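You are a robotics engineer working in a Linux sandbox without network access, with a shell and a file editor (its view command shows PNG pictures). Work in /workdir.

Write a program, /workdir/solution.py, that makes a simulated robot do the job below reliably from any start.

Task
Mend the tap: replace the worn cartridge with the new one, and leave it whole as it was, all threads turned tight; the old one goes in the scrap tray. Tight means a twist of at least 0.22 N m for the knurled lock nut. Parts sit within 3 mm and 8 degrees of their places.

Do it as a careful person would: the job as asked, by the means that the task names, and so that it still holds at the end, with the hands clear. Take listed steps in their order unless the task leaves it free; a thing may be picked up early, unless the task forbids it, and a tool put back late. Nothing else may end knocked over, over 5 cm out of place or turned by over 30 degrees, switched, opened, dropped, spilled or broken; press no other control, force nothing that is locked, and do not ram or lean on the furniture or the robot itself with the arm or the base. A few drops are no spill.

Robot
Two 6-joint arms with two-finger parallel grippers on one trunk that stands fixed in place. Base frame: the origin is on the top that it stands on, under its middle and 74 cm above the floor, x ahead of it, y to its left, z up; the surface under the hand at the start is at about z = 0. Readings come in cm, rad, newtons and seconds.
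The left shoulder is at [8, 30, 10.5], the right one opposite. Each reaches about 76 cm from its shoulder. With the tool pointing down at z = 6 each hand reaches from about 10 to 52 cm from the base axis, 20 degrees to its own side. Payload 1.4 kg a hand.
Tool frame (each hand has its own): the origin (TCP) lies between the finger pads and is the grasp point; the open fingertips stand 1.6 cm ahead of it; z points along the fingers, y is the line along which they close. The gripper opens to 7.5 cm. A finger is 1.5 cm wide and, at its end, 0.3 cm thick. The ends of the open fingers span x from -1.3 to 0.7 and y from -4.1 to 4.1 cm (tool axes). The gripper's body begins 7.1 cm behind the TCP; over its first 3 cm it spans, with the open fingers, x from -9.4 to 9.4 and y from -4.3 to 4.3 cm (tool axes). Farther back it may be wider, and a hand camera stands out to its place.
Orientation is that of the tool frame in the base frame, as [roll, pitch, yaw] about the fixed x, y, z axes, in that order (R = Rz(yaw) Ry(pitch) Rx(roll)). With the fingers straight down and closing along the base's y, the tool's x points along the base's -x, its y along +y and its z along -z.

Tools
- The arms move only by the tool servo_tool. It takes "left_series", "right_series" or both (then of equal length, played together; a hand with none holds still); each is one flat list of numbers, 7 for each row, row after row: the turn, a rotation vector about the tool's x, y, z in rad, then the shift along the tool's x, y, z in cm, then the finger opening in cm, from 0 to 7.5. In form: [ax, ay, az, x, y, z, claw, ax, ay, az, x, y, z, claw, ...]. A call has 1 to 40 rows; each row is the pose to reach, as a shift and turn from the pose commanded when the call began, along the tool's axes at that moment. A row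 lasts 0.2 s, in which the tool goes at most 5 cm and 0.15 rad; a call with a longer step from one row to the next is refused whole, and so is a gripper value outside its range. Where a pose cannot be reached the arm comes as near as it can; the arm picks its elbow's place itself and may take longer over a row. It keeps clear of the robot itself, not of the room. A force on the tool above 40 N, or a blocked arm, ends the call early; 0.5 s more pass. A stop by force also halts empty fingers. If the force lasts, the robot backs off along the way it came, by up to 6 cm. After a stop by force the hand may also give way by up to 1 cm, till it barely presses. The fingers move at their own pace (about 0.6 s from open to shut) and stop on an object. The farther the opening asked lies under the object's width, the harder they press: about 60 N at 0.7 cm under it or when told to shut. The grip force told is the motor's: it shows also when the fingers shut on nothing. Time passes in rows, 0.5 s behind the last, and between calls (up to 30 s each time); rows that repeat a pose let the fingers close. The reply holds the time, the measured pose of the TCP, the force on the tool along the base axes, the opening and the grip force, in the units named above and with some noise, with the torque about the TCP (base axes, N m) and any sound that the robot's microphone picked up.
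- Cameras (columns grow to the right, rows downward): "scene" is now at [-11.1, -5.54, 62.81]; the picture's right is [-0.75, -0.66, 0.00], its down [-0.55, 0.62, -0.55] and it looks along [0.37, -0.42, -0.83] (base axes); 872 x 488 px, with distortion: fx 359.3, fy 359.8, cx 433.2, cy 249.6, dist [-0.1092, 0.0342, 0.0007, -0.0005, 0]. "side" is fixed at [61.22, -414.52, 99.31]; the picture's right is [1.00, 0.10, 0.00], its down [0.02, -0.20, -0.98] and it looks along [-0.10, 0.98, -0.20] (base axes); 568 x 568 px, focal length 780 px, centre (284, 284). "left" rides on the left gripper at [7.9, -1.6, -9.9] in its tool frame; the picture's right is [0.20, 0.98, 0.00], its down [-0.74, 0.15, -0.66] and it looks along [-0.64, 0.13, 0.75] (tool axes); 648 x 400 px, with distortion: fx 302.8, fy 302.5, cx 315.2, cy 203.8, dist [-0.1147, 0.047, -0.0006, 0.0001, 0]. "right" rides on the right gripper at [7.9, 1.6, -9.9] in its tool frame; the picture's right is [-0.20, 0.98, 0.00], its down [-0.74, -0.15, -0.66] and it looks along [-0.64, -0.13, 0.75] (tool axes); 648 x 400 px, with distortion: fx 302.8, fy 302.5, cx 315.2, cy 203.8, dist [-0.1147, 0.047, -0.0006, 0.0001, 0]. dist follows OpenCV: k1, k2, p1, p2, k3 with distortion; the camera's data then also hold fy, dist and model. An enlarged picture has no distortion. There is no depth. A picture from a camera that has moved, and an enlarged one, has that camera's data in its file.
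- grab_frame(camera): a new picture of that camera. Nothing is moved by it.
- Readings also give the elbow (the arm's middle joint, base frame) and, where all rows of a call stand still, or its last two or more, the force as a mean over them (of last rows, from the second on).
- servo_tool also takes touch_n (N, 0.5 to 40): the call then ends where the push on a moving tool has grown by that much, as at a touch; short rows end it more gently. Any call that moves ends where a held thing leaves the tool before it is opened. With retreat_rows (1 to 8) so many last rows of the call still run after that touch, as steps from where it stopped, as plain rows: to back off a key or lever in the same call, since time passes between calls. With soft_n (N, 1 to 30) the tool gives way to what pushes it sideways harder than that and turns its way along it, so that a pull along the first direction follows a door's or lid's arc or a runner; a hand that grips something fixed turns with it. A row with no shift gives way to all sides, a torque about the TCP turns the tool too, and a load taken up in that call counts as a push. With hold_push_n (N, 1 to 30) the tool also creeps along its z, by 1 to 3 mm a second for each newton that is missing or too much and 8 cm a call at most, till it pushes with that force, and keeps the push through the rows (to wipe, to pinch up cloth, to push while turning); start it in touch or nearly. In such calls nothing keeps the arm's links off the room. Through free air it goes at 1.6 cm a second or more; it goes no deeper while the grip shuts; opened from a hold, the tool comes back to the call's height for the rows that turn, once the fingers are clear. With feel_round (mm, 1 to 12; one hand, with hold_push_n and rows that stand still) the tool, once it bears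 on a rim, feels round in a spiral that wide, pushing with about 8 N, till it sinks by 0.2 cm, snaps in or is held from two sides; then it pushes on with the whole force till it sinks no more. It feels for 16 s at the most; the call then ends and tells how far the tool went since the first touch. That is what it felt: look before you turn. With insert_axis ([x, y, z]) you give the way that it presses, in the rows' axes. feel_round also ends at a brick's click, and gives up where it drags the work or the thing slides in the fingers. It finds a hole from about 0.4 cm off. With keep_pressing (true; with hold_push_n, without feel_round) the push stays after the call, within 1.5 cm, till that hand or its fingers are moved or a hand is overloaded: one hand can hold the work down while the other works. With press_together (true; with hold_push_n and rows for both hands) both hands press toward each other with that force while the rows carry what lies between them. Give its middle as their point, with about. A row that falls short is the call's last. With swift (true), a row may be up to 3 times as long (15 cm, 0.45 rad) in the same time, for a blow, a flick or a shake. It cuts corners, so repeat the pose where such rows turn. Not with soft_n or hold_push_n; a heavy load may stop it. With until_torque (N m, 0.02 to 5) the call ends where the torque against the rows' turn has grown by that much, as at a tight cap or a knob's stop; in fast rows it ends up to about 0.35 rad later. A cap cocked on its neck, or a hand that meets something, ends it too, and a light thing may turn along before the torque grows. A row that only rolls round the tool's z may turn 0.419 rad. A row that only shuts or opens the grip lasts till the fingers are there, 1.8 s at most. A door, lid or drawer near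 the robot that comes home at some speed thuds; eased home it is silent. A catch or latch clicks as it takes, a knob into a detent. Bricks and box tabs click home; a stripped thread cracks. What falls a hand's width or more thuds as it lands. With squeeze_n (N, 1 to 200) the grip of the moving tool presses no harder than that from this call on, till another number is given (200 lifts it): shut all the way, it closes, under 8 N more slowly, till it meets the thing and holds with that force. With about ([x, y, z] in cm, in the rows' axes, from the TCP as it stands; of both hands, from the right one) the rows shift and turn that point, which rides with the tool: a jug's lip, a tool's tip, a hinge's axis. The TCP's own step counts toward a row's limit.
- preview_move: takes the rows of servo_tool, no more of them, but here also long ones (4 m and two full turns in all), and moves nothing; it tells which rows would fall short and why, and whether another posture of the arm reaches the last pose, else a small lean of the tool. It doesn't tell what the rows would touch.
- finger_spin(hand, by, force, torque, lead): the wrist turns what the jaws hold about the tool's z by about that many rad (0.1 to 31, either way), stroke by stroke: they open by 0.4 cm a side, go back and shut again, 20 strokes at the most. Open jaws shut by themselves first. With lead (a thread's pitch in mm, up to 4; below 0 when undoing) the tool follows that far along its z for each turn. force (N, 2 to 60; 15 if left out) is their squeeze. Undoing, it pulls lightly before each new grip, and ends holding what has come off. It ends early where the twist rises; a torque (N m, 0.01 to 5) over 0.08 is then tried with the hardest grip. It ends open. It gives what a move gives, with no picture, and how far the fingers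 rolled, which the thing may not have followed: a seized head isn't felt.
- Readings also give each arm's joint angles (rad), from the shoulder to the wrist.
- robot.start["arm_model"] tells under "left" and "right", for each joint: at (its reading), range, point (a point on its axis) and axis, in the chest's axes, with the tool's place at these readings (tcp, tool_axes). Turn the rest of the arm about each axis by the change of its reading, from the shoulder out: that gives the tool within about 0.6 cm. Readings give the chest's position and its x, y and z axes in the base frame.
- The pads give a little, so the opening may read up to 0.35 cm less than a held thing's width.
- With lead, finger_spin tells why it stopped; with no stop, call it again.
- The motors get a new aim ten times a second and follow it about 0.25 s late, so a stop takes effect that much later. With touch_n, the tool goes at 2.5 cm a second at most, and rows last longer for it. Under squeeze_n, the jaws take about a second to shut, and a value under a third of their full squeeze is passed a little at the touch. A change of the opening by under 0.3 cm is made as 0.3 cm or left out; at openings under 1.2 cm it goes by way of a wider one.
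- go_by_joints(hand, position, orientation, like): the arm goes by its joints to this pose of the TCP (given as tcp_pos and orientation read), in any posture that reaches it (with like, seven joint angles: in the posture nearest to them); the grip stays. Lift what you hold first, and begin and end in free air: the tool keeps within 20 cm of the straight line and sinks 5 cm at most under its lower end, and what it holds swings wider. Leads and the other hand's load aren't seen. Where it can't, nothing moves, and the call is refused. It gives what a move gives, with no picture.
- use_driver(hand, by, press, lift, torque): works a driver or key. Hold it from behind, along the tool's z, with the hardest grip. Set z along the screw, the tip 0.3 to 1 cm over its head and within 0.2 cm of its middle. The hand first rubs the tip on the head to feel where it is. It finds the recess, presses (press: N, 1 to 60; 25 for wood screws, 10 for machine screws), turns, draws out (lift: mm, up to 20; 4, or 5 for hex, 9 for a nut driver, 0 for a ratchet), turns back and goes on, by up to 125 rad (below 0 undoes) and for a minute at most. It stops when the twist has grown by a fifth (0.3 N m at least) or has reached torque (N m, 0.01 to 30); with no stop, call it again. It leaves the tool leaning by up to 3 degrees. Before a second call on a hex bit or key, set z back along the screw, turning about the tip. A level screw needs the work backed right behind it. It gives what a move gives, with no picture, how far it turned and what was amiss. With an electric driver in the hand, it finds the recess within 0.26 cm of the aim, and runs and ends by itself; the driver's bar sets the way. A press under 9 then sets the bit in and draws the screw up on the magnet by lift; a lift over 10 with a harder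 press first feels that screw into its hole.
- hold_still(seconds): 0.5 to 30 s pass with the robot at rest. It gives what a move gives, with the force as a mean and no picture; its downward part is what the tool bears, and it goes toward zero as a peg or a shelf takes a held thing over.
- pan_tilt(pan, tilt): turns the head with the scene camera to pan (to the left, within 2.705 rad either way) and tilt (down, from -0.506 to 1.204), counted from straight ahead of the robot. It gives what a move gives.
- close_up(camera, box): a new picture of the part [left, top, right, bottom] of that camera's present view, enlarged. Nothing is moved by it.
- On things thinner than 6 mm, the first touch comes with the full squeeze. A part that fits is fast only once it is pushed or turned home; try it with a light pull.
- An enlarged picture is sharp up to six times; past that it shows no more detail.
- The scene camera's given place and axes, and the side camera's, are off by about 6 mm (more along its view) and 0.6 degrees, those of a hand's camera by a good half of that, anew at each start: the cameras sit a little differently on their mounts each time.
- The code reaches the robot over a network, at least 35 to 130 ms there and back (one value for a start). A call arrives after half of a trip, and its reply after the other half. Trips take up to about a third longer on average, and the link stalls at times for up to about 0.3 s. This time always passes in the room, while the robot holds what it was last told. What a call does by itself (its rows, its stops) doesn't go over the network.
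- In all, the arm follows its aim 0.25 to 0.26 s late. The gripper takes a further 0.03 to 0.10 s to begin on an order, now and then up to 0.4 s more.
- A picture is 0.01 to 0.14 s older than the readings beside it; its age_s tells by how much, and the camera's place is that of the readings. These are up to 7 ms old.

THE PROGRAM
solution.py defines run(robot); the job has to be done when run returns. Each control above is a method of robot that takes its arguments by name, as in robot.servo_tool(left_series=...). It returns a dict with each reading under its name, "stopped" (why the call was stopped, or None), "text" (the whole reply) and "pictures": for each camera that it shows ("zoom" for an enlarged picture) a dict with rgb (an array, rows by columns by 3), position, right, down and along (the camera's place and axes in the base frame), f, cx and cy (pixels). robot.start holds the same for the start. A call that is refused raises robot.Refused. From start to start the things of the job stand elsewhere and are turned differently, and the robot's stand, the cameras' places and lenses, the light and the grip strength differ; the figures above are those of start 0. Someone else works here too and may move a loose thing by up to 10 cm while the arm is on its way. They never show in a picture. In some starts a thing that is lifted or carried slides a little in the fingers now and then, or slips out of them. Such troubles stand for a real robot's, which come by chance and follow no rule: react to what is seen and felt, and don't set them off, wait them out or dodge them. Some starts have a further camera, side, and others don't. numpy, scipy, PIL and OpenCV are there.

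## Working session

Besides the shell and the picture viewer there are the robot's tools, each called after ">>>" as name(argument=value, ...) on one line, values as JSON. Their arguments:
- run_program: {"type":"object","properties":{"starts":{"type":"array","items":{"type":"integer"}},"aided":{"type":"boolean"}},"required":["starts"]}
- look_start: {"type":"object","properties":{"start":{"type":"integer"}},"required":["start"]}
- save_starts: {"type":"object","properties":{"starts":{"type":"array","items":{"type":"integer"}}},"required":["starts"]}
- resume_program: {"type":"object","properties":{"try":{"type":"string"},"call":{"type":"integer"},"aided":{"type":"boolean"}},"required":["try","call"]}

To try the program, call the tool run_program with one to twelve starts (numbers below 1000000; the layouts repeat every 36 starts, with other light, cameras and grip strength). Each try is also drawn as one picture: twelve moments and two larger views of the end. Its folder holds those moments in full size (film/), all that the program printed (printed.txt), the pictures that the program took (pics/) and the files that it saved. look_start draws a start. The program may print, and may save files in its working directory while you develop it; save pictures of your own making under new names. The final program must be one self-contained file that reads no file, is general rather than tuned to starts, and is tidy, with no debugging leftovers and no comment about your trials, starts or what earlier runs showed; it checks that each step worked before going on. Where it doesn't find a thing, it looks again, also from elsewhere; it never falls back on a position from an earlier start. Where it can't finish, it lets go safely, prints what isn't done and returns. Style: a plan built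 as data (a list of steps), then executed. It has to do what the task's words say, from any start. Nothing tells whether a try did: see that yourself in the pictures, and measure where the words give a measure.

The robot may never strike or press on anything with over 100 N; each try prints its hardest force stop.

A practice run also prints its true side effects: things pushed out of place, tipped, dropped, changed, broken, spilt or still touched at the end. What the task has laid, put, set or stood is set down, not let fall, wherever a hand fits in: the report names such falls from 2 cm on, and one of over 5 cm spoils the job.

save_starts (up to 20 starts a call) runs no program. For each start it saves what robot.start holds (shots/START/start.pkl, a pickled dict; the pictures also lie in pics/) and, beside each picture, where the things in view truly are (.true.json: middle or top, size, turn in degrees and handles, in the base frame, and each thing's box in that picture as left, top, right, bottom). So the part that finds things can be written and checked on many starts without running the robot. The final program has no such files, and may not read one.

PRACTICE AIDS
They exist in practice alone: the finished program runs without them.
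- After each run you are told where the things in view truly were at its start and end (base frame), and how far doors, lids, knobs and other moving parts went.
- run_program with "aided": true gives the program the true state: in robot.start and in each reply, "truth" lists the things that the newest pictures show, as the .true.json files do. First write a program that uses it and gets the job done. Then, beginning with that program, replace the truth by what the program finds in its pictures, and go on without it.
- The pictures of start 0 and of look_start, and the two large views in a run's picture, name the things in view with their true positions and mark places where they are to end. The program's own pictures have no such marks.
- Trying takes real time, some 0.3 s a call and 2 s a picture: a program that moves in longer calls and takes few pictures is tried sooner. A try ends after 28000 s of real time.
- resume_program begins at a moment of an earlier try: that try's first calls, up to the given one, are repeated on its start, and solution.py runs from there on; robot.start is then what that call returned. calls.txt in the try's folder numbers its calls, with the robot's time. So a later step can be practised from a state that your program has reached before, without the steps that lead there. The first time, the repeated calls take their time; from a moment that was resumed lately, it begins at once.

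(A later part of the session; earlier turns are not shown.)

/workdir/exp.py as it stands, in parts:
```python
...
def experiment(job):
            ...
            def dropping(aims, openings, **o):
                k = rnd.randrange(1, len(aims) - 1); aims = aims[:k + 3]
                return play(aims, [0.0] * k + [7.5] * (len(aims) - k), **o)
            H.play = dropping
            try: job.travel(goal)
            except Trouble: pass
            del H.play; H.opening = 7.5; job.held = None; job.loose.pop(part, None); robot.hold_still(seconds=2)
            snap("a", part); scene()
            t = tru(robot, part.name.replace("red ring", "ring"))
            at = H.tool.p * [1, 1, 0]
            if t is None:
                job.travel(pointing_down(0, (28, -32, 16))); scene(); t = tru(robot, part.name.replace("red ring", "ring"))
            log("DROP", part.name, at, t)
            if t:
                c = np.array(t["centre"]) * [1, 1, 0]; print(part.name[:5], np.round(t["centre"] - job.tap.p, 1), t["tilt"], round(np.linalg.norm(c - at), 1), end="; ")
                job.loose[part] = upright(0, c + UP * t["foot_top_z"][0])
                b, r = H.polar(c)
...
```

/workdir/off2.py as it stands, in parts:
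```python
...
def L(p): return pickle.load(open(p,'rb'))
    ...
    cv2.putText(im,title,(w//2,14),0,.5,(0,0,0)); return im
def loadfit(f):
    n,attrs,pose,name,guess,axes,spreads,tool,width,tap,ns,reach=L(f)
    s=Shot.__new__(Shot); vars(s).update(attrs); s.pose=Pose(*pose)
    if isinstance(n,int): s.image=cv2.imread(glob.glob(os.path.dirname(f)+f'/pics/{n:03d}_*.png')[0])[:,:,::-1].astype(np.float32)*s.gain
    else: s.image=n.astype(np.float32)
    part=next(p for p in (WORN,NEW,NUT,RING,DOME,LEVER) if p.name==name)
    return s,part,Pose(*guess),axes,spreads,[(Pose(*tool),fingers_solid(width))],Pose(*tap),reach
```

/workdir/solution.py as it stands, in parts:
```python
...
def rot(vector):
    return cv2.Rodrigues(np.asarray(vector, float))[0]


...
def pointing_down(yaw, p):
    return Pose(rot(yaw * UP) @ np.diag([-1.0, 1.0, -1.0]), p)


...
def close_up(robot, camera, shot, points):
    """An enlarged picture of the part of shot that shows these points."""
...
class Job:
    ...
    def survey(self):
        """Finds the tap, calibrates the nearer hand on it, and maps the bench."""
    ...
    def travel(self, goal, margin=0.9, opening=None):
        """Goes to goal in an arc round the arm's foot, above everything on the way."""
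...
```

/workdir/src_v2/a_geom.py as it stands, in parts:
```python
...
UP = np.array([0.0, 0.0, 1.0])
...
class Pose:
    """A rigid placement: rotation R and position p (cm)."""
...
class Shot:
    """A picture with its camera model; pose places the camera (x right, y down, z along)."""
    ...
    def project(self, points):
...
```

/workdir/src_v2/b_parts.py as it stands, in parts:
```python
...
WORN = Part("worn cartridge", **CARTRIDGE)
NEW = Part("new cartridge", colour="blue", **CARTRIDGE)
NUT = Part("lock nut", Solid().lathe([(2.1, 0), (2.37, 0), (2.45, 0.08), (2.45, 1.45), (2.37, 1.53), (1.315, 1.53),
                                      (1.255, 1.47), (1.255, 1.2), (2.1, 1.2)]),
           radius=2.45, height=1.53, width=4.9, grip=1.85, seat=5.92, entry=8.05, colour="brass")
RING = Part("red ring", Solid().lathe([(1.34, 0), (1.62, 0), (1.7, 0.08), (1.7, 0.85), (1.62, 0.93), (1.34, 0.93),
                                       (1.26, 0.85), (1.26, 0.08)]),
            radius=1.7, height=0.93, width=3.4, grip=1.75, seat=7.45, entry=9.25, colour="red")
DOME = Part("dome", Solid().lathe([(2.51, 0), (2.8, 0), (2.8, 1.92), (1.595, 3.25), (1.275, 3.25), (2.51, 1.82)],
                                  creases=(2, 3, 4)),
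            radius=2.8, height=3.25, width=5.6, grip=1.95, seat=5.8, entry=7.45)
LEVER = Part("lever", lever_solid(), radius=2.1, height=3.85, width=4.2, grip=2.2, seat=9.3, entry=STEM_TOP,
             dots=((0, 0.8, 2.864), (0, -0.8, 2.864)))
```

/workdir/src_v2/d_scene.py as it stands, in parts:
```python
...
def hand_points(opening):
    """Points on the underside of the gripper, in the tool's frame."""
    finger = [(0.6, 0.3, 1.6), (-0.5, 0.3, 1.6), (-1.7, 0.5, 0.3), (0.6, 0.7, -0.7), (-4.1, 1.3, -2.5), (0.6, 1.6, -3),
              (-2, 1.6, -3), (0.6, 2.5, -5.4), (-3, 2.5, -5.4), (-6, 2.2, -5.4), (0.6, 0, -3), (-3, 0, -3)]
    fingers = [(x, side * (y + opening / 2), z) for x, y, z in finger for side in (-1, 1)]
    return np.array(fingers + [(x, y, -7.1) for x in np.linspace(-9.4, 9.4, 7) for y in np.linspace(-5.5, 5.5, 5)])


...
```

>>> run_program(starts=[0,1,3,4,5,7,8,9,10,11,14,16], aided=true)

```text
start 0: the program ran to its end; ended at 301 s after 179 calls; force stops 0; side effects: btap worn was dropped, not set down; picture: runs/021_start0/film.png
truly, at the start (base frame, cm): new cartridge middle [33.4, -18.2, 3.8], turned 48.0 degrees; chrome dome cover middle [23.5, -10.0, 7.5], turned -90.0 degrees; tap lever middle [19.9, -10.0, 11.3], turned -90.0 degrees; scrap tray top [28.3, -34.1, 0.4], turned -109.0 degrees; scrap tray middle [28.3, -34.1, 1.4], turned -109.0 degrees; shower head carton middle [50.0, 42.0, 4.0], turned -99.0 degrees; cartridge carton middle [58.0, -41.0, 4.8], turned -99.0 degrees; leaflet middle [53.1, 3.1, 13.3], turned -79.0 degrees; shower hose carton middle [52.0, -62.0, 3.0], turned -99.0 degrees
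truly, at the end (base frame, cm): new cartridge middle [32.5, -8.8, 1.8], turned 110.0 degrees; red heat limit ring middle [43.4, -23.0, 0.5], turned -83.0 degrees; knurled lock nut middle [31.6, -14.9, 1.2], turned 119.0 degrees; chrome dome cover middle [7.5, 9.6, 1.7], turned -29.0 degrees; tap lever middle [36.5, -9.6, 1.4], turned 136.0 degrees; worn cartridge middle [25.7, 12.0, 1.8], turned 9.0 degrees; shower head carton middle [50.0, 42.0, 4.0], turned -99.0 degrees; leaflet middle [53.1, 3.1, 13.3], turned -79.0 degrees; scrap tray middle [28.3, -34.1, 1.4], turned -109.0 degrees; cartridge carton middle [58.0, -41.0, 4.8], turned -99.0 degrees
lever [12.9 -0.4  1.4] 175 7.3; dome [-16.1  18.8   1.7] 0 14.5; red r [ 19.8 -13.8   0.5] 180 4.9; lock  [ 7.9 -5.5  1.2] 169 2.5; worn  [ 2.1 21.2  1.8] 90 8.2; new c [8.9 0.4 1.8] 90 8.3;

start 1: the program ran to its end; ended at 211 s after 147 calls; force stops 0; side effects: none; picture: runs/021_start1/film.png
truly, at the start (base frame, cm): new cartridge middle [34.4, -18.8, 3.8], turned -64.0 degrees; chrome dome cover middle [23.5, -10.0, 7.5], turned -90.0 degrees; tap lever middle [19.9, -10.0, 11.3], turned -90.0 degrees; scrap tray top [36.9, -31.8, 0.4], turned -25.0 degrees; scrap tray middle [36.9, -31.8, 1.4], turned -25.0 degrees; shower head carton middle [50.0, 42.0, 4.0], turned -99.0 degrees; cartridge carton middle [58.0, -41.0, 4.8], turned -99.0 degrees; leaflet middle [58.8, -3.0, 13.3], turned -88.0 degrees; shower hose carton middle [52.0, -62.0, 3.0], turned -99.0 degrees
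truly, at the end (base frame, cm): new cartridge middle [34.4, -18.8, 3.8], turned -64.0 degrees; red heat limit ring middle [13.5, 1.7, 0.5], turned 156.0 degrees; knurled lock nut middle [23.6, -4.0, 4.3], turned -22.0 degrees; chrome dome cover middle [34.2, -10.6, 1.7], turned -25.0 degrees; tap lever middle [6.3, 0.8, 1.4], turned -170.0 degrees; worn cartridge middle [21.7, -10.8, 9.0], turned -67.0 degrees; scrap tray top [36.9, -31.8, 0.4], turned -25.0 degrees; shower head carton middle [50.0, 42.0, 4.0], turned -99.0 degrees; scrap tray middle [36.9, -31.8, 1.4], turned -25.0 degrees; leaflet middle [58.8, -3.0, 13.3], turned -88.0 degrees
lever [-17.4  10.7   1.4] 175 13.0; dome [10.5 -0.7  1.7] 0 3.0; red r [-10.2  11.6   0.5] 180 5.2; lock  [-0.1  5.9  4.3] 0 3.0; worn  [-2.  -0.9  9. ] 65 9.9;

start 3: the program ran to its end; ended at 245 s after 165 calls; force stops 0; side effects: btap worn was dropped, not set down; picture: runs/021_start3/film.png
truly, at the start (base frame, cm): new cartridge middle [29.8, -26.2, 3.8], turned 6.0 degrees; chrome dome cover middle [23.5, -10.0, 7.5], turned -90.0 degrees; tap lever middle [19.9, -10.0, 11.3], turned -90.0 degrees; scrap tray top [34.6, -40.2, 0.4], turned -69.0 degrees; scrap tray middle [34.6, -40.2, 1.4], turned -69.0 degrees; shower head carton middle [50.0, 42.0, 4.0], turned -99.0 degrees; cartridge carton middle [58.0, -41.0, 4.8], turned -99.0 degrees; leaflet middle [57.8, -3.0, 13.3], turned -83.0 degrees; shower hose carton middle [52.0, -62.0, 3.0], turned -99.0 degrees
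truly, at the end (base frame, cm): new cartridge middle [35.5, -20.1, 1.8], turned -49.0 degrees; red heat limit ring middle [38.2, -17.0, 0.5], turned -148.0 degrees; knurled lock nut middle [35.6, -13.7, 0.8], turned 119.0 degrees; chrome dome cover middle [33.4, -30.9, 1.7], turned 175.0 degrees; tap lever middle [33.9, -5.6, 1.9], turned 81.0 degrees; worn cartridge middle [35.1, 4.2, 1.8], turned -21.0 degrees; scrap tray top [34.6, -40.3, 0.4], turned -70.0 degrees; shower head carton middle [50.0, 42.0, 4.0], turned -99.0 degrees; scrap tray middle [34.6, -40.3, 1.4], turned -70.0 degrees; leaflet middle [57.8, -3.0, 13.3], turned -83.0 degrees; cartridge carton middle [58.0, -41.0, 4.8], turned -99.0 degrees
lever [9.1 2.1 1.9] 0 2.5; dome [ 10.2 -21.    1.7] 0 14.0; red r [13.  -6.   0.5] 0 0.5; lock  [12.4 -3.8  0.8] 180 5.0; worn  [11.9 14.1  1.8] 90 5.3; new c [ 12.3 -10.2   1.8] 90 6.4;

start 4: the program ran to its end; ended at 62 s after 55 calls; force stops 0; side effects: none; picture: runs/021_start4/film.png
truly, at the start (base frame, cm): new cartridge middle [32.8, -21.2, 3.8], turned -37.0 degrees; chrome dome cover middle [23.5, -20.0, 7.5], turned -90.0 degrees; tap lever middle [19.9, -20.0, 11.3], turned -90.0 degrees; scrap tray top [16.9, -49.6, 0.4], turned -113.0 degrees; leaflet middle [52.1, -20.7, 13.3], turned -106.0 degrees; shower head carton middle [50.0, 32.0, 4.0], turned -99.0 degrees; cartridge carton middle [58.0, -51.0, 4.8], turned -99.0 degrees; scrap tray middle [16.9, -49.6, 1.4], turned -113.0 degrees
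truly, at the end (base frame, cm): new cartridge middle [32.8, -21.2, 3.8], turned -37.0 degrees; red heat limit ring middle [23.5, -20.0, 7.9], turned -90.0 degrees; knurled lock nut middle [23.5, -20.0, 6.7], turned -90.0 degrees; chrome dome cover middle [22.9, -18.8, 9.5], turned -110.0 degrees; tap lever middle [16.2, -6.2, 1.9], turned -56.0 degrees; worn cartridge middle [23.5, -20.0, 7.4], turned -90.0 degrees; scrap tray top [16.9, -49.6, 0.4], turned -113.0 degrees; shower head carton middle [50.0, 32.0, 4.0], turned -99.0 degrees; leaflet middle [52.1, -20.7, 13.3], turned -106.0 degrees; scrap tray middle [16.9, -49.6, 1.4], turned -113.0 degrees
lever [-7.1 13.5  1.9] 0 5.5; dome [-0.4  0.9  9.5] 36 8.5;

start 5: the program ran to its end; ended at 86 s after 76 calls; force stops 0; side effects: none; picture: runs/021_start5/film.png
truly, at the start (base frame, cm): new cartridge middle [28.2, -39.2, 3.8], turned -141.0 degrees; chrome dome cover middle [23.5, -20.0, 7.5], turned -90.0 degrees; tap lever middle [19.9, -20.0, 11.3], turned -90.0 degrees; scrap tray top [14.5, -53.4, 0.4], turned -62.0 degrees; shower head carton middle [50.0, 32.0, 4.0], turned -99.0 degrees; leaflet middle [57.4, -21.1, 13.3], turned -102.0 degrees; cartridge carton middle [58.0, -51.0, 4.8], turned -99.0 degrees; scrap tray middle [14.5, -53.4, 1.4], turned -62.0 degrees
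truly, at the end (base frame, cm): new cartridge middle [28.2, -39.2, 3.8], turned -141.0 degrees; red heat limit ring middle [23.6, -19.7, 9.1], turned -84.0 degrees; knurled lock nut middle [23.5, -20.0, 6.7], turned -90.0 degrees; chrome dome cover middle [32.2, -7.2, 1.7], turned -57.0 degrees; tap lever middle [40.6, -16.4, 1.4], turned -66.0 degrees; worn cartridge middle [23.5, -20.0, 7.4], turned -90.0 degrees; scrap tray top [14.5, -53.4, 0.4], turned -62.0 degrees; shower head carton middle [50.0, 32.0, 4.0], turned -99.0 degrees; leaflet middle [57.4, -21.1, 13.3], turned -102.0 degrees; scrap tray middle [14.5, -53.4, 1.4], turned -62.0 degrees
lever [17.2  3.2  1.4] 175 10.6; dome [ 8.8 12.4  1.7] 180 7.8; red r [ 0.2 -0.1  9.1] 30 8.0;

start 7: the program ran to its end; ended at 255 s after 174 calls; force stops 0; side effects: btap worn was dropped, not set down; picture: runs/021_start7/film.png
truly, at the start (base frame, cm): new cartridge middle [33.3, -19.9, 3.8], turned -124.0 degrees; chrome dome cover middle [23.5, -20.0, 7.5], turned -90.0 degrees; tap lever middle [19.9, -20.0, 11.3], turned -90.0 degrees; scrap tray top [19.4, -43.9, 0.4], turned 83.0 degrees; shower head carton middle [50.0, 32.0, 4.0], turned -99.0 degrees; leaflet middle [59.8, -11.7, 13.3], turned -93.0 degrees; scrap tray middle [19.4, -43.9, 1.4], turned 83.0 degrees; cartridge carton middle [58.0, -51.0, 4.8], turned -99.0 degrees
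truly, at the end (base frame, cm): new cartridge middle [35.4, -19.3, 3.8], turned -122.0 degrees; red heat limit ring middle [30.4, -25.9, 0.5], turned -98.0 degrees; knurled lock nut middle [34.7, -39.7, 0.8], turned -107.0 degrees; chrome dome cover middle [38.1, -28.1, 1.7], turned 32.0 degrees; tap lever middle [22.7, -5.5, 1.7], turned -165.0 degrees; worn cartridge middle [22.4, -5.8, 3.6], turned -10.0 degrees; scrap tray top [19.4, -43.9, 0.4], turned 83.0 degrees; shower head carton middle [50.0, 32.0, 4.0], turned -99.0 degrees; leaflet middle [59.8, -11.7, 13.3], turned -93.0 degrees; scrap tray middle [19.4, -43.9, 1.4], turned 83.0 degrees; cartridge carton middle [58.0, -51.0, 4.8], turned -99.0 degrees
lever [-0.6 13.5  1.7] 90 6.4; dome [14.5 -8.4  1.7] 180 4.6; red r [ 6.8 -6.2  0.5] 0 7.5; lock  [ 11.1 -20.    0.8] 0 0.5; worn  [-1.2 13.9  3.6] 61 1.0; new c [11.8  0.4  3.8] 0 6.3;

start 8: the program ran to its end; ended at 207 s after 147 calls; force stops 0; side effects: none; picture: runs/021_start8/film.png
truly, at the start (base frame, cm): new cartridge middle [34.9, -24.4, 3.8], turned 130.0 degrees; chrome dome cover middle [23.5, -20.0, 7.5], turned -90.0 degrees; tap lever middle [19.9, -20.0, 11.3], turned -90.0 degrees; scrap tray top [14.6, -53.4, 0.4], turned -53.0 degrees; shower head carton middle [50.0, 32.0, 4.0], turned -99.0 degrees; leaflet middle [58.2, -7.4, 13.3], turned -101.0 degrees; cartridge carton middle [58.0, -51.0, 4.8], turned -99.0 degrees; scrap tray middle [14.6, -53.4, 1.4], turned -53.0 degrees
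truly, at the end (base frame, cm): new cartridge middle [34.9, -24.4, 3.8], turned 130.0 degrees; red heat limit ring middle [26.5, -13.8, 2.4], turned -43.0 degrees; knurled lock nut middle [36.4, -11.3, 0.8], turned 137.0 degrees; chrome dome cover middle [30.0, -7.5, 1.7], turned -39.0 degrees; tap lever middle [30.0, -33.0, 1.4], turned 153.0 degrees; worn cartridge middle [22.2, -20.8, 9.8], turned -76.0 degrees; scrap tray top [14.6, -53.4, 0.4], turned -53.0 degrees; shower head carton middle [50.0, 32.0, 4.0], turned -99.0 degrees; scrap tray middle [14.6, -53.4, 1.4], turned -53.0 degrees; leaflet middle [58.2, -7.4, 13.3], turned -101.0 degrees
lever [  6.5 -13.2   1.4] 175 5.2; dome [ 5.1 10.3  2.1] 163 6.6; red r [0.8 6.4 4. ] 0 4.3; lock  [12.9  8.5  0.8] 180 12.1; worn  [-1.3 -1.   9.8] 32 7.6;

start 9: the program ran to its end; ended at 59 s after 47 calls; force stops 0; side effects: none; picture: runs/021_start9/film.png
truly, at the start (base frame, cm): new cartridge middle [34.5, -34.0, 3.8], turned -8.0 degrees; chrome dome cover middle [23.5, -10.0, 7.5], turned -90.0 degrees; tap lever middle [19.9, -10.0, 11.3], turned -90.0 degrees; scrap tray top [23.4, -34.6, 0.4], turned -96.0 degrees; shower head carton middle [50.0, 42.0, 4.0], turned -99.0 degrees; scrap tray middle [23.4, -34.6, 1.4], turned -96.0 degrees; cartridge carton middle [58.0, -41.0, 4.8], turned -99.0 degrees; leaflet middle [52.9, -6.9, 13.3], turned -82.0 degrees; shower hose carton middle [52.0, -62.0, 3.0], turned -99.0 degrees
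truly, at the end (base frame, cm): new cartridge middle [34.5, -34.0, 3.8], turned -8.0 degrees; red heat limit ring middle [23.5, -10.0, 7.9], turned -90.0 degrees; chrome dome cover middle [23.5, -10.0, 7.6], turned -91.0 degrees; tap lever middle [26.1, 1.3, 1.9], turned -148.0 degrees; worn cartridge middle [23.5, -10.0, 7.4], turned -90.0 degrees; scrap tray top [23.4, -34.6, 0.4], turned -96.0 degrees; shower head carton middle [50.0, 42.0, 4.0], turned -99.0 degrees; scrap tray middle [23.4, -34.6, 1.4], turned -96.0 degrees; leaflet middle [52.9, -6.9, 13.3], turned -82.0 degrees
lever [-6.1 16.7  5.8] 84 3.2; dome [-0.2  0.9  7.6] 0 4.7;

start 10: the program ran to its end; ended at 65 s after 55 calls; force stops 0; side effects: none; picture: runs/021_start10/film.png
truly, at the start (base frame, cm): new cartridge middle [34.2, -19.5, 3.8], turned 124.0 degrees; chrome dome cover middle [23.5, -10.0, 7.5], turned -90.0 degrees; tap lever middle [19.9, -10.0, 11.3], turned -90.0 degrees; scrap tray top [27.0, -37.6, 0.4], turned -68.0 degrees; shower head carton middle [50.0, 42.0, 4.0], turned -99.0 degrees; scrap tray middle [27.0, -37.6, 1.4], turned -68.0 degrees; cartridge carton middle [58.0, -41.0, 4.8], turned -99.0 degrees; leaflet middle [58.5, -3.1, 13.3], turned -101.0 degrees; shower hose carton middle [52.0, -62.0, 3.0], turned -99.0 degrees
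truly, at the end (base frame, cm): new cartridge middle [40.8, -21.1, 1.8], turned 74.0 degrees; red heat limit ring middle [23.5, -10.0, 7.9], turned -90.0 degrees; knurled lock nut middle [23.5, -10.0, 6.7], turned -90.0 degrees; chrome dome cover middle [23.5, -10.0, 7.6], turned -80.0 degrees; tap lever middle [32.7, -25.6, 1.7], turned 100.0 degrees; worn cartridge middle [23.5, -10.0, 7.4], turned -90.0 degrees; scrap tray top [27.0, -37.6, 0.4], turned -68.0 degrees; shower head carton middle [50.0, 42.0, 4.0], turned -99.0 degrees; scrap tray middle [27.0, -37.6, 1.4], turned -68.0 degrees; leaflet middle [58.5, -3.1, 13.3], turned -101.0 degrees
lever [  8.7 -15.3   1.7] 90 11.5; dome [-0.5  0.3  7.6] 0 8.5;

start 11: the program ran to its end; ended at 215 s after 147 calls; force stops 0; side effects: none; picture: runs/021_start11/film.png
truly, at the start (base frame, cm): new cartridge middle [38.7, -23.6, 3.8], turned -84.0 degrees; chrome dome cover middle [23.5, -10.0, 7.5], turned -90.0 degrees; tap lever middle [19.9, -10.0, 11.3], turned -90.0 degrees; scrap tray top [30.7, -40.2, 0.4], turned -105.0 degrees; shower head carton middle [50.0, 42.0, 4.0], turned -99.0 degrees; scrap tray middle [30.7, -40.2, 1.4], turned -105.0 degrees; cartridge carton middle [58.0, -41.0, 4.8], turned -99.0 degrees; leaflet middle [55.0, -12.1, 13.3], turned -92.0 degrees; shower hose carton middle [52.0, -62.0, 3.0], turned -99.0 degrees
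truly, at the end (base frame, cm): new cartridge middle [38.7, -23.6, 3.8], turned -84.0 degrees; red heat limit ring middle [32.3, -7.7, 0.5], turned -45.0 degrees; knurled lock nut middle [32.2, -29.0, 0.8], turned -69.0 degrees; chrome dome cover middle [13.0, -4.3, 1.7], turned -105.0 degrees; tap lever middle [38.3, -15.8, 1.4], turned -102.0 degrees; worn cartridge middle [22.4, -11.8, 9.4], turned -70.0 degrees; scrap tray top [30.7, -40.2, 0.4], turned -105.0 degrees; shower head carton middle [50.0, 42.0, 4.0], turned -99.0 degrees; scrap tray middle [30.7, -40.2, 1.4], turned -105.0 degrees; leaflet middle [55.0, -12.1, 13.3], turned -92.0 degrees
lever [14.6 -6.2  1.4] 175 10.3; dome [-10.7   5.3   1.7] 180 8.1; red r [8.6 1.9 0.5] 0 4.3; lock  [  8.5 -19.4   0.8] 0 8.5; worn  [-1.3 -2.2  9.4] 49 6.9;

start 14: the program ran to its end; ended at 234 s after 157 calls; force stops 0; side effects: btap worn was dropped, not set down; picture: runs/021_start14/film.png
truly, at the start (base frame, cm): new cartridge middle [32.4, -35.0, 3.8], turned -119.0 degrees; chrome dome cover middle [23.5, -20.0, 7.5], turned -90.0 degrees; tap lever middle [19.9, -20.0, 11.3], turned -90.0 degrees; scrap tray top [18.2, -46.7, 0.4], turned -116.0 degrees; shower head carton middle [50.0, 32.0, 4.0], turned -99.0 degrees; leaflet middle [62.6, -21.2, 13.3], turned -91.0 degrees; cartridge carton middle [58.0, -51.0, 4.8], turned -99.0 degrees; scrap tray middle [18.2, -46.7, 1.4], turned -116.0 degrees
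truly, at the end (base frame, cm): new cartridge middle [34.3, -35.3, 3.8], turned -117.0 degrees; red heat limit ring middle [24.0, -14.9, 4.0], turned -73.0 degrees; knurled lock nut middle [21.1, 7.1, 0.8], turned -5.0 degrees; chrome dome cover middle [65.7, 12.0, 2.8], turned -169.0 degrees; tap lever middle [37.2, -11.7, 1.4], turned -24.0 degrees; worn cartridge middle [42.0, -22.2, 1.8], turned -84.0 degrees; scrap tray top [18.2, -46.7, 0.4], turned -116.0 degrees; shower head carton middle [50.0, 32.0, 4.0], turned -99.0 degrees; scrap tray middle [18.2, -46.7, 1.4], turned -116.0 degrees; cartridge carton middle [58.0, -51.0, 4.8], turned -99.0 degrees; leaflet middle [62.6, -21.2, 13.3], turned -91.0 degrees; shower hose carton middle [52.0, -72.0, 3.0], turned -99.0 degrees
lever [13.6  7.1  1.4] 175 5.9; dome [42.3 30.8  2.8] 90 53.6; red r [0.4 3.9 4. ] 0 7.5; lock  [-2.5 25.9  0.8] 180 16.7; worn  [18.4 -3.4  1.8] 90 4.0; new c [ 10.7 -16.5   3.8] 0 9.5;

start 16: the program ran to its end; ended at 230 s after 157 calls; force stops 0; side effects: btap worn was dropped, not set down; picture: runs/021_start16/film.png
truly, at the start (base frame, cm): new cartridge middle [34.2, -17.2, 3.8], turned -153.0 degrees; chrome dome cover middle [23.5, -10.0, 7.5], turned -90.0 degrees; tap lever middle [19.9, -10.0, 11.3], turned -90.0 degrees; scrap tray top [29.8, -37.0, 0.4], turned 145.0 degrees; scrap tray middle [29.8, -37.0, 1.4], turned 145.0 degrees; shower head carton middle [50.0, 42.0, 4.0], turned -99.0 degrees; cartridge carton middle [58.0, -41.0, 4.8], turned -99.0 degrees; leaflet middle [54.7, -3.6, 13.3], turned -94.0 degrees; shower hose carton middle [52.0, -62.0, 3.0], turned -99.0 degrees
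truly, at the end (base frame, cm): new cartridge middle [21.8, -11.0, 8.9], turned 117.0 degrees; red heat limit ring middle [10.9, -12.9, 0.5], turned -86.0 degrees; knurled lock nut middle [16.3, 3.4, 0.8], turned -23.0 degrees; chrome dome cover middle [23.8, 26.7, 1.7], turned -58.0 degrees; tap lever middle [26.5, -36.4, 2.3], turned -104.0 degrees; worn cartridge middle [40.9, -0.7, 1.8], turned -50.0 degrees; scrap tray top [29.8, -37.0, 0.4], turned 145.0 degrees; shower head carton middle [50.0, 42.0, 4.0], turned -99.0 degrees; scrap tray middle [29.8, -37.0, 1.4], turned 145.0 degrees; leaflet middle [54.7, -3.6, 13.3], turned -94.0 degrees
lever [  3.3 -26.8   2.3] 0 7.6; dome [ 0.6 36.3  1.7] 0 27.9; red r [-12.3  -3.3   0.5] 0 1.3; lock  [-6.9 13.   0.8] 0 2.9; worn  [17.7  8.9  1.8] 90 6.4; new c [-1.4 -1.4  8.9] 71 1.7;
```

```bash
cd /workdir; cat mont.py; cat > d1.py <<'E'
exec(open('off2.py').read())
def loaddrop(f):
    n,attrs,pose,name,tool,width,tap,truth=L(f)
    s=Shot.__new__(Shot); vars(s).update(attrs); s.pose=Pose(*pose)
    s.image=cv2.imread(glob.glob(os.path.dirname(f)+f'/pics/{n:03d}_*.png')[0])[:,:,::-1].astype(np.float32)*s.gain
    part=next(p for p in (WORN,NEW,NUT,RING,DOME,LEVER) if p.name==name)
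    t=next((t for t in truth if name.replace('red ring','ring') in t['name'] and 'centre' in t),None)
    return s,part,Pose(*tool),width,Pose(*tap),t,truth
def bgr(s): return np.clip(s.image[:,:,::-1],0,255).astype(np.uint8)
def grid(ims,cols,w=324):
    h=int(w*ims[0].shape[0]/ims[0].shape[1]); ims=[cv2.resize(i,(w,h),interpolation=cv2.INTER_AREA) for i in ims]
    ims+= [np.zeros_like(ims[0])]*(-len(ims)%cols)
    return np.vstack([np.hstack(ims[i:i+cols]) for i in range(0,len(ims),cols)])
E
python3 - <<'E'
exec(open('/workdir/d1.py').read())
fs=sorted(glob.glob('runs/021_*/dropz_*.pkl')); print(len(fs))
by={}
for f in fs[::2]:
    s,part,tool,w,tap,t,_=loaddrop(f); im=bgr(s); cv2.putText(im,f[14:-4].replace('/dropz','')+f" {t['tilt'] if t else ''}",(5,30),0,1,(0,255,255),2); by.setdefault(part.name,[]).append(im)
ims=sum((by[k] for k in by),[]); print(len(ims))
cv2.imwrite('view/drops_a.jpg',grid(ims[:24],5,300)); cv2.imwrite('view/drops_b.jpg',grid(ims[24:],5,300))
E
```

```text
import sys, cv2, numpy as np
def mont(files, out, cols=3, w=600, labels=None):
    ims=[]
    for i,f in enumerate(files):
        im=cv2.imread(f) if isinstance(f,str) else f
        h=int(im.shape[0]*w/im.shape[1]); im=cv2.resize(im,(w,h),interpolation=cv2.INTER_AREA if im.shape[1]>w else cv2.INTER_CUBIC)
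        lab=labels[i] if labels else (f[-32:] if isinstance(f,str) else str(i))
        cv2.putText(im,lab,(4,14),0,0.45,(0,0,0),3); cv2.putText(im,lab,(4,14),0,0.45,(0,255,255),1)
        ims.append(im)
    H=max(i.shape[0] for i in ims)
    ims=[np.pad(i,((0,H-i.shape[0]),(0,0),(0,0))) for i in ims]
    while len(ims)%cols: ims.append(np.zeros_like(ims[0]))
    cv2.imwrite(out,np.vstack([np.hstack(ims[i:i+cols]) for i in range(0,len(ims),cols)]))
if __name__=='__main__':
    mont(sys.argv[4:], sys.argv[1], int(sys.argv[2]), int(sys.argv[3]))
92Traceback (most recent call last):
  File "<stdin>", line 5, in <module>
  File "<string>", line 5, in loaddrop
IndexError: list index out of range
```

View /workdir/view/drops_a.jpg

```text
The path /workdir/view/drops_a.jpg does not exist. Please provide a valid path.
```

View /workdir/view/drops_b.jpg

```text
The path /workdir/view/drops_b.jpg does not exist. Please provide a valid path.
```

```bash
cd /workdir && ls runs/021_start0/pics/*.png | xargs -n1 basename | tr '\n' ' '; echo; ls runs/021_start0/ | grep "drop\|scene" | tr '\n' ' '; df -h . | tail -1
```

```text
000_left.png 000_right.png 000_scene.png 000_side.png 002_scene.png 003_zoom.png 005_right.png 006_zoom.png 007_right.png 010_right.png 012_right.png 013_scene.png 014_scene.png 016_right.png 029_right.png 030_scene.png 032_right.png 033_right.png 034_zoom.png 037_right.png 038_right.png 039_zoom.png 041_right.png 054_right.png 055_scene.png 057_right.png 070_right.png 071_scene.png 073_right.png 074_right.png 075_zoom.png 078_right.png 079_right.png 080_zoom.png 082_right.png 157_right.png 158_scene.png 160_right.png 161_right.png 162_zoom.png 164_right.png 165_right.png 166_zoom.png 168_right.png 179_right.png 181_scene.png 183_right.png 184_zoom.png 185_zoom.png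 189_right.png 190_zoom.png 196_right.png 197_zoom.png 200_right.png 201_scene.png 203_right.png 204_right.png 205_zoom.png 207_right.png 208_right.png 209_zoom.png 
drop_025.pkl drop_028.pkl drop_032.pkl drop_046.pkl drop_059.pkl drop_062.pkl drop_066.pkl drop_130.pkl drop_133.pkl drop_137.pkl drop_151.pkl drop_170.pkl drop_173.pkl drop_177.pkl dropz_030.pkl dropz_034.pkl dropz_064.pkl dropz_068.pkl dropz_135.pkl dropz_139.pkl dropz_175.pkl dropz_179.pkl scene_013.pkl scene_026.pkl scene_047.pkl scene_060.pkl scene_131.pkl scene_152.pkl scene_171.pkl /dev/vda        252G  3.1G   79G   4% /
```

```bash
cd /workdir && sed -n 1,40p runs/021_start0/calls.txt | cut -c1-150; cat runs/021_start0/pics/029_right.json | cut -c1-600
```

```text
1 1.7 s pan_tilt
2 1.9 s grab_frame
3 2.4 s close_up
4 5.9 s servo_tool
5 6.1 s grab_frame
6 6.2 s close_up
7 6.4 s grab_frame
8 8.7 s servo_tool
9 8.9 s grab_frame
10 11.8 s servo_tool
11 12.0 s grab_frame
12 12.2 s grab_frame
13 12.9 s grab_frame
14 15.0 s servo_tool
15 15.2 s grab_frame
16 16.7 s servo_tool
17 18.8 s servo_tool
18 19.9 s servo_tool
19 20.9 s servo_tool
20 22.7 s servo_tool
21 24.9 s servo_tool
22 26.8 s servo_tool
23 31.4 s servo_tool
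24 34.0 s hold_still
25 34.2 s grab_frame
26 34.3 s grab_frame
27 36.8 s servo_tool
28 37.0 s grab_frame
29 37.1 s grab_frame
30 37.3 s close_up
31 39.7 s servo_tool
32 39.9 s grab_frame
33 40.0 s grab_frame
34 40.2 s close_up
35 42.7 s servo_tool
36 43.0 s grab_frame
37 44.6 s servo_tool
38 47.4 s servo_tool
39 48.6 s servo_tool
40 49.5 s servo_tool
{"position": [36.63, -10.92, 20.89], "right": [-0.9842, -0.1766, -0.0024], "down": [-0.1327, 0.7304, 0.67], "along": [-0.1165, 0.6598, -0.7424], "f": 302.8, "cx": 315.2, "cy": 203.8, "fy": 302.5, "dist": [-0.1147, 0.047, -0.0006, 0.0001, 0], "model": "radial", "age_s": 0.045}
```

```bash
cd /workdir && python3 - <<'E'
import re
s=open('d1.py').read()
s=s.replace("def loaddrop","""def picfile(f,n):
    d=os.path.dirname(f); calls=[l.split() for l in open(d+'/calls.txt')]
    k=[int(c[0]) for c in calls if c[3] in('grab_frame','close_up')].index(n)
    return [p for p in sorted(glob.glob(d+'/pics/*.png')) if '/000_' not in p][k]
def loaddrop""").replace("glob.glob(os.path.dirname(f)+f'/pics/{n:03d}_*.png')[0]","picfile(f,n)")
open('d1.py','w').write(s)
s=open('off2.py').read()
s=s.replace("def loadfit","""def picfile(f,n):
    d=os.path.dirname(f); calls=[l.split() for l in open(d+'/calls.txt')]
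    k=[int(c[0]) for c in calls if c[3] in('grab_frame','close_up')].index(n)
    return [p for p in sorted(glob.glob(d+'/pics/*.png')) if '/000_' not in p][k]
def loadfit""").replace("glob.glob(os.path.dirname(f)+f'/pics/{n:03d}_*.png')[0]","picfile(f,n)")
open('off2.py','w').write(s)
E
python3 - <<'E'
exec(open('/workdir/d1.py').read())
fs=sorted(glob.glob('runs/021_*/dropz_*.pkl')); print(len(fs))
by={}
for f in fs[::2]:
    s,part,tool,w,tap,t,_=loaddrop(f); im=bgr(s); cv2.putText(im,f[14:-4].replace('/dropz','')+f" {t['tilt'] if t else ''}",(5,30),0,1,(0,255,255),2); by.setdefault(part.name,[]).append(im)
ims=sum((by[k] for k in by),[]); print(len(ims))
cv2.imwrite('view/drops_a.jpg',grid(ims[:25],5,300)); cv2.imwrite('view/drops_b.jpg',grid(ims[25:],5,300))
E
```

```text
92
46
```

View /workdir/view/drops_a.jpg

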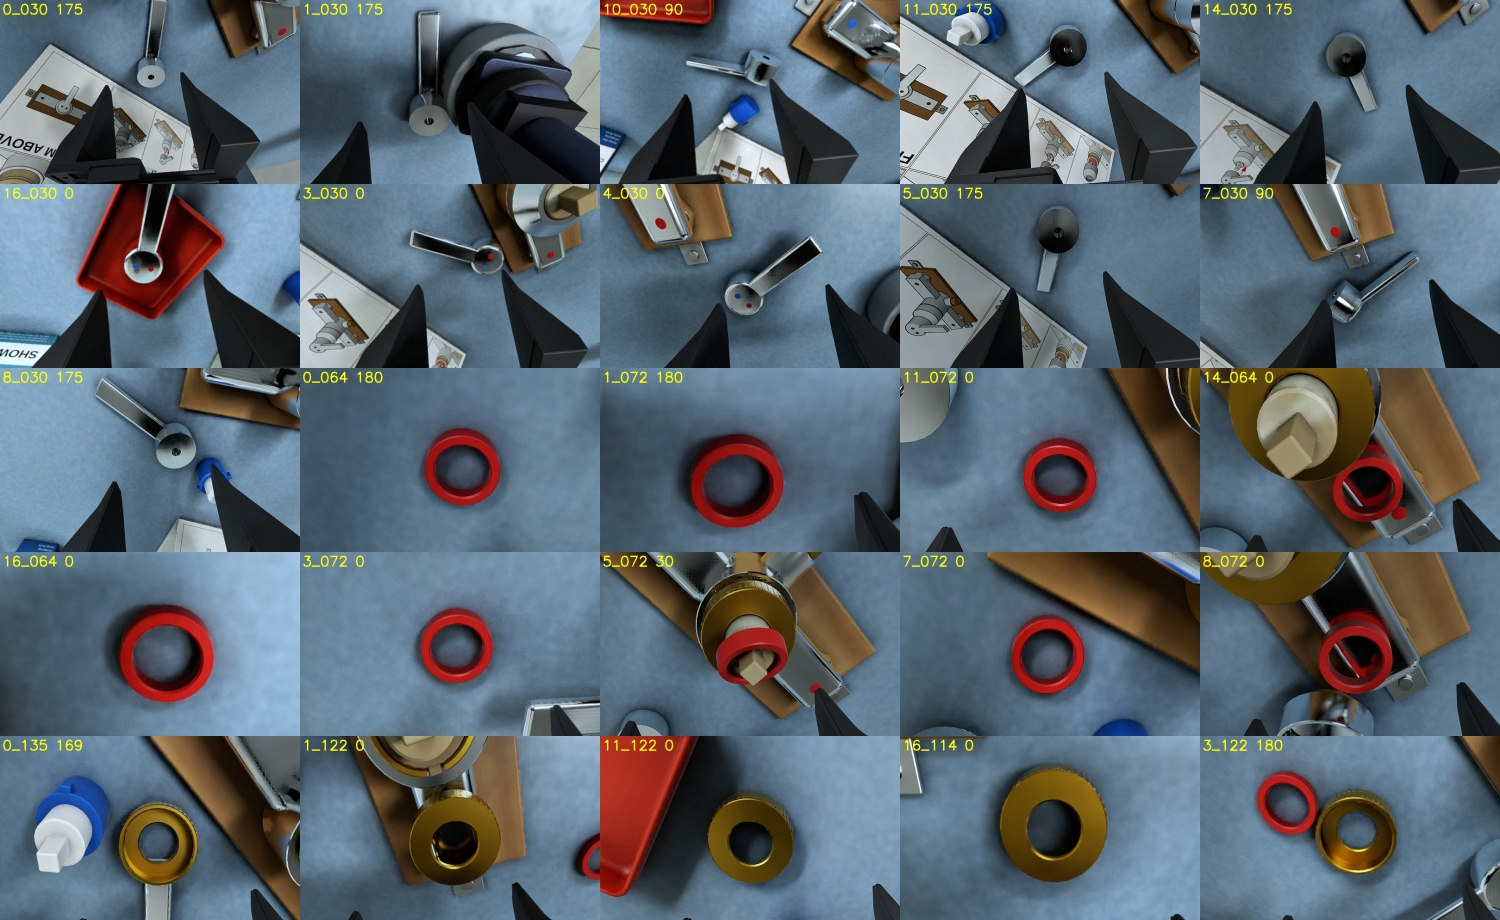

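View /workdir/view/drops_b.jpg

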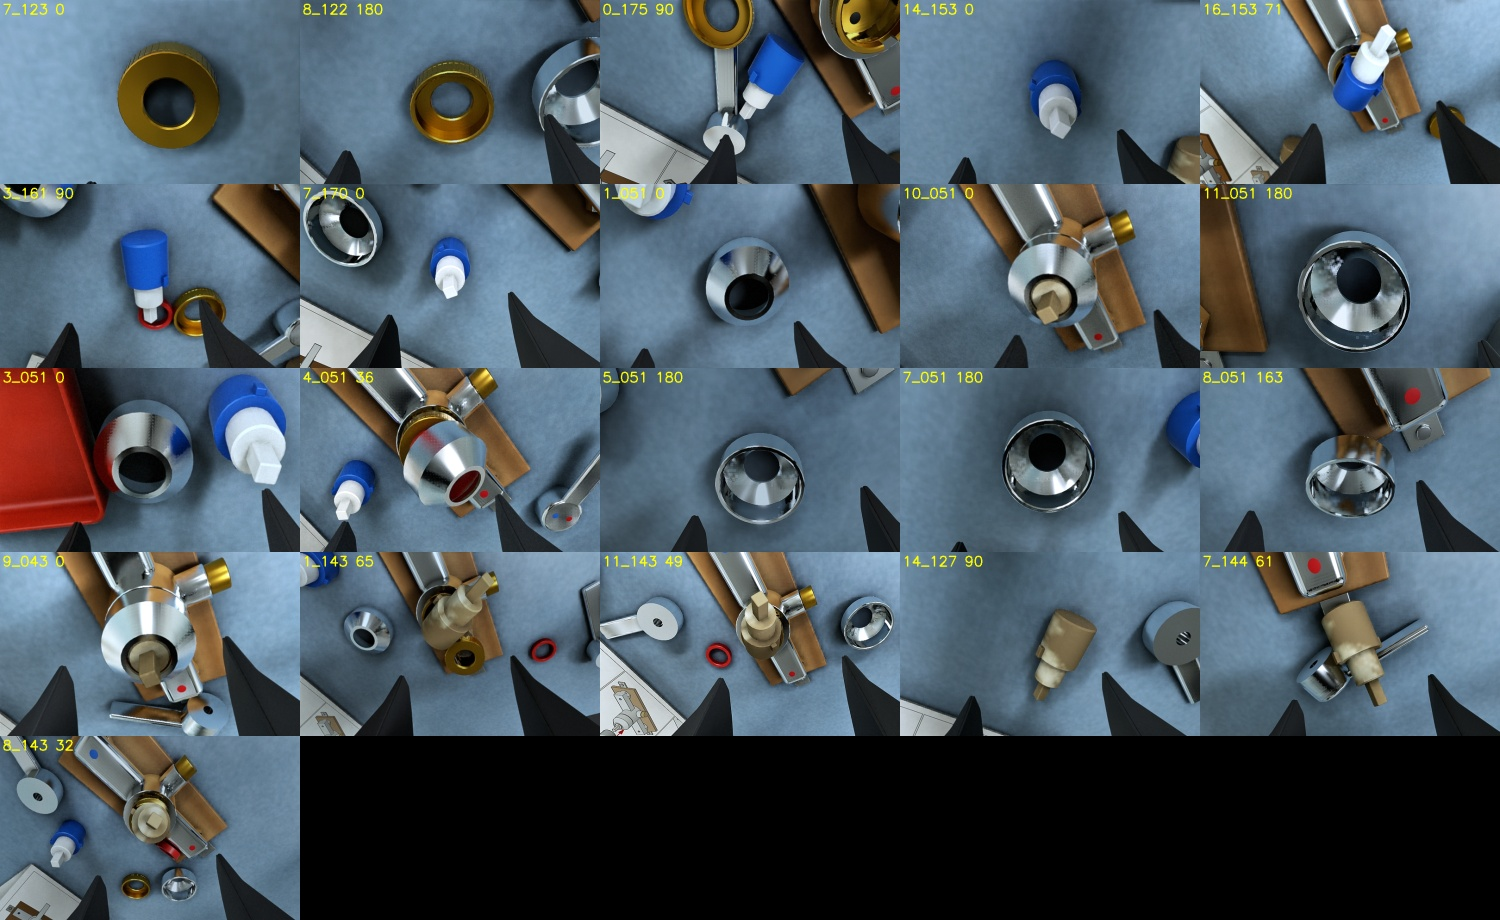

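```bash
cd /workdir && cat > exp.py <<'E'
def experiment(job):
    robot = job.robot; job.survey(); H = job.hand
    for k, (yaw, lean) in enumerate(((0.1, 0), (1.67, 0), (1.67, 0.8), (1.67, -0.8))):
        job.travel(pointing_down(yaw, (30, -42, 13)) @ Pose(rot((0, lean, 0))))
        cam = "side" if k < 2 else "scene"
        s = Shot(robot.grab_frame(camera=cam)["pictures"][cam])
        z = close_up(robot, cam, s, H.tool @ np.array([(x, y, w) for x in (-14, 12) for y in (-8, 8) for w in (3, -28)]))
        pickle.dump((z.image.astype(np.uint8), {k: v for k, v in vars(z).items() if k not in ("image", "pose")}, (z.pose.R, z.pose.p), (H.tool.R, H.tool.p), H.q), open(f"hand_{k}.pkl", "wb"))
E
cat > mk.sh <<'E'
# usage: sh mk.sh [final | exp [state file] | dev [last step [state file]]]
case "$1" in
 final) cat src/*.py > solution.py;;
 exp) cat src/*.py dev.py devrun.py exp.py > solution.py; echo "LAST = 99" >> solution.py
    if [ -n "$2" ]; then echo "RESUME = '$(base64 -w0 $2)'" >> solution.py; else echo "RESUME = None" >> solution.py; fi;;
 *) cat src/*.py dev.py devrun.py > solution.py; echo "LAST = ${2:-99}" >> solution.py
    if [ -n "$3" ]; then echo "RESUME = '$(base64 -w0 $3)'" >> solution.py; else echo "RESUME = None" >> solution.py; fi;;
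esac
python3 -m py_compile solution.py && wc -l solution.py
E
sh mk.sh exp
```

```text
1660 solution.py
```

>>> run_program(starts=[0], aided=true)

```text
start 0: the program ran to its end; ended at 27 s after 24 calls; force stops 0; side effects: none; picture: runs/022_start0/film.png
truly, at the start (base frame, cm): new cartridge middle [33.4, -18.2, 3.8], turned 48.0 degrees; chrome dome cover middle [23.5, -10.0, 7.5], turned -90.0 degrees; tap lever middle [19.9, -10.0, 11.3], turned -90.0 degrees; scrap tray top [28.3, -34.1, 0.4], turned -109.0 degrees; scrap tray middle [28.3, -34.1, 1.4], turned -109.0 degrees; shower head carton middle [50.0, 42.0, 4.0], turned -99.0 degrees; cartridge carton middle [58.0, -41.0, 4.8], turned -99.0 degrees; leaflet middle [53.1, 3.1, 13.3], turned -79.0 degrees; shower hose carton middle [52.0, -62.0, 3.0], turned -99.0 degrees
truly, at the end (base frame, cm): new cartridge middle [33.4, -18.2, 3.8], turned 48.0 degrees; chrome dome cover middle [23.5, -10.0, 7.5], turned -90.0 degrees; tap lever middle [19.9, -10.0, 11.3], turned -90.0 degrees; scrap tray top [28.3, -34.1, 0.4], turned -109.0 degrees; scrap tray middle [28.3, -34.1, 1.4], turned -109.0 degrees; shower head carton middle [50.0, 42.0, 4.0], turned -99.0 degrees; cartridge carton middle [58.0, -41.0, 4.8], turned -99.0 degrees; leaflet middle [53.1, 3.1, 13.3], turned -79.0 degrees; shower hose carton middle [52.0, -62.0, 3.0], turned -99.0 degrees
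```

```bash
cd /workdir && python3 - <<'E'
exec(open('/workdir/d1.py').read())
ims=[]
for k in range(4):
    im,attrs,pose,tool,q=L(f'runs/022_start0/hand_{k}.pkl'); s=Shot.__new__(Shot); vars(s).update(attrs); s.pose=Pose(*pose); s.image=255*(im.astype(np.float32)/255)**.6; tool=Pose(*tool)
    im=cv2.resize(bgr(s),None,fx=1.3,fy=1.3)
    if k<2:
        ax=np.eye(3)[k]
        for a in range(-14,15,2):
            for z in range(-28,3,2):
                u=s.project(tool@(a*ax+z*UP))*1.3; cv2.circle(im,tuple(u.astype(int)),2 if a%10 or z%10 else 4,(0,255,0) if a and z else (0,0,255),-1)
    else:
        for u in s.project(tool@hand_points(7.5))*1.3: cv2.circle(im,tuple(u.astype(int)),2,(0,255,0),-1)
    ims.append(im)
cv2.imwrite('view/hand.jpg',np.hstack(ims[:2])); cv2.imwrite('view/hand2.jpg',cv2.resize(np.hstack(ims[2:]),None,fx=.65,fy=.65))
E
```

```text
(no output)
```

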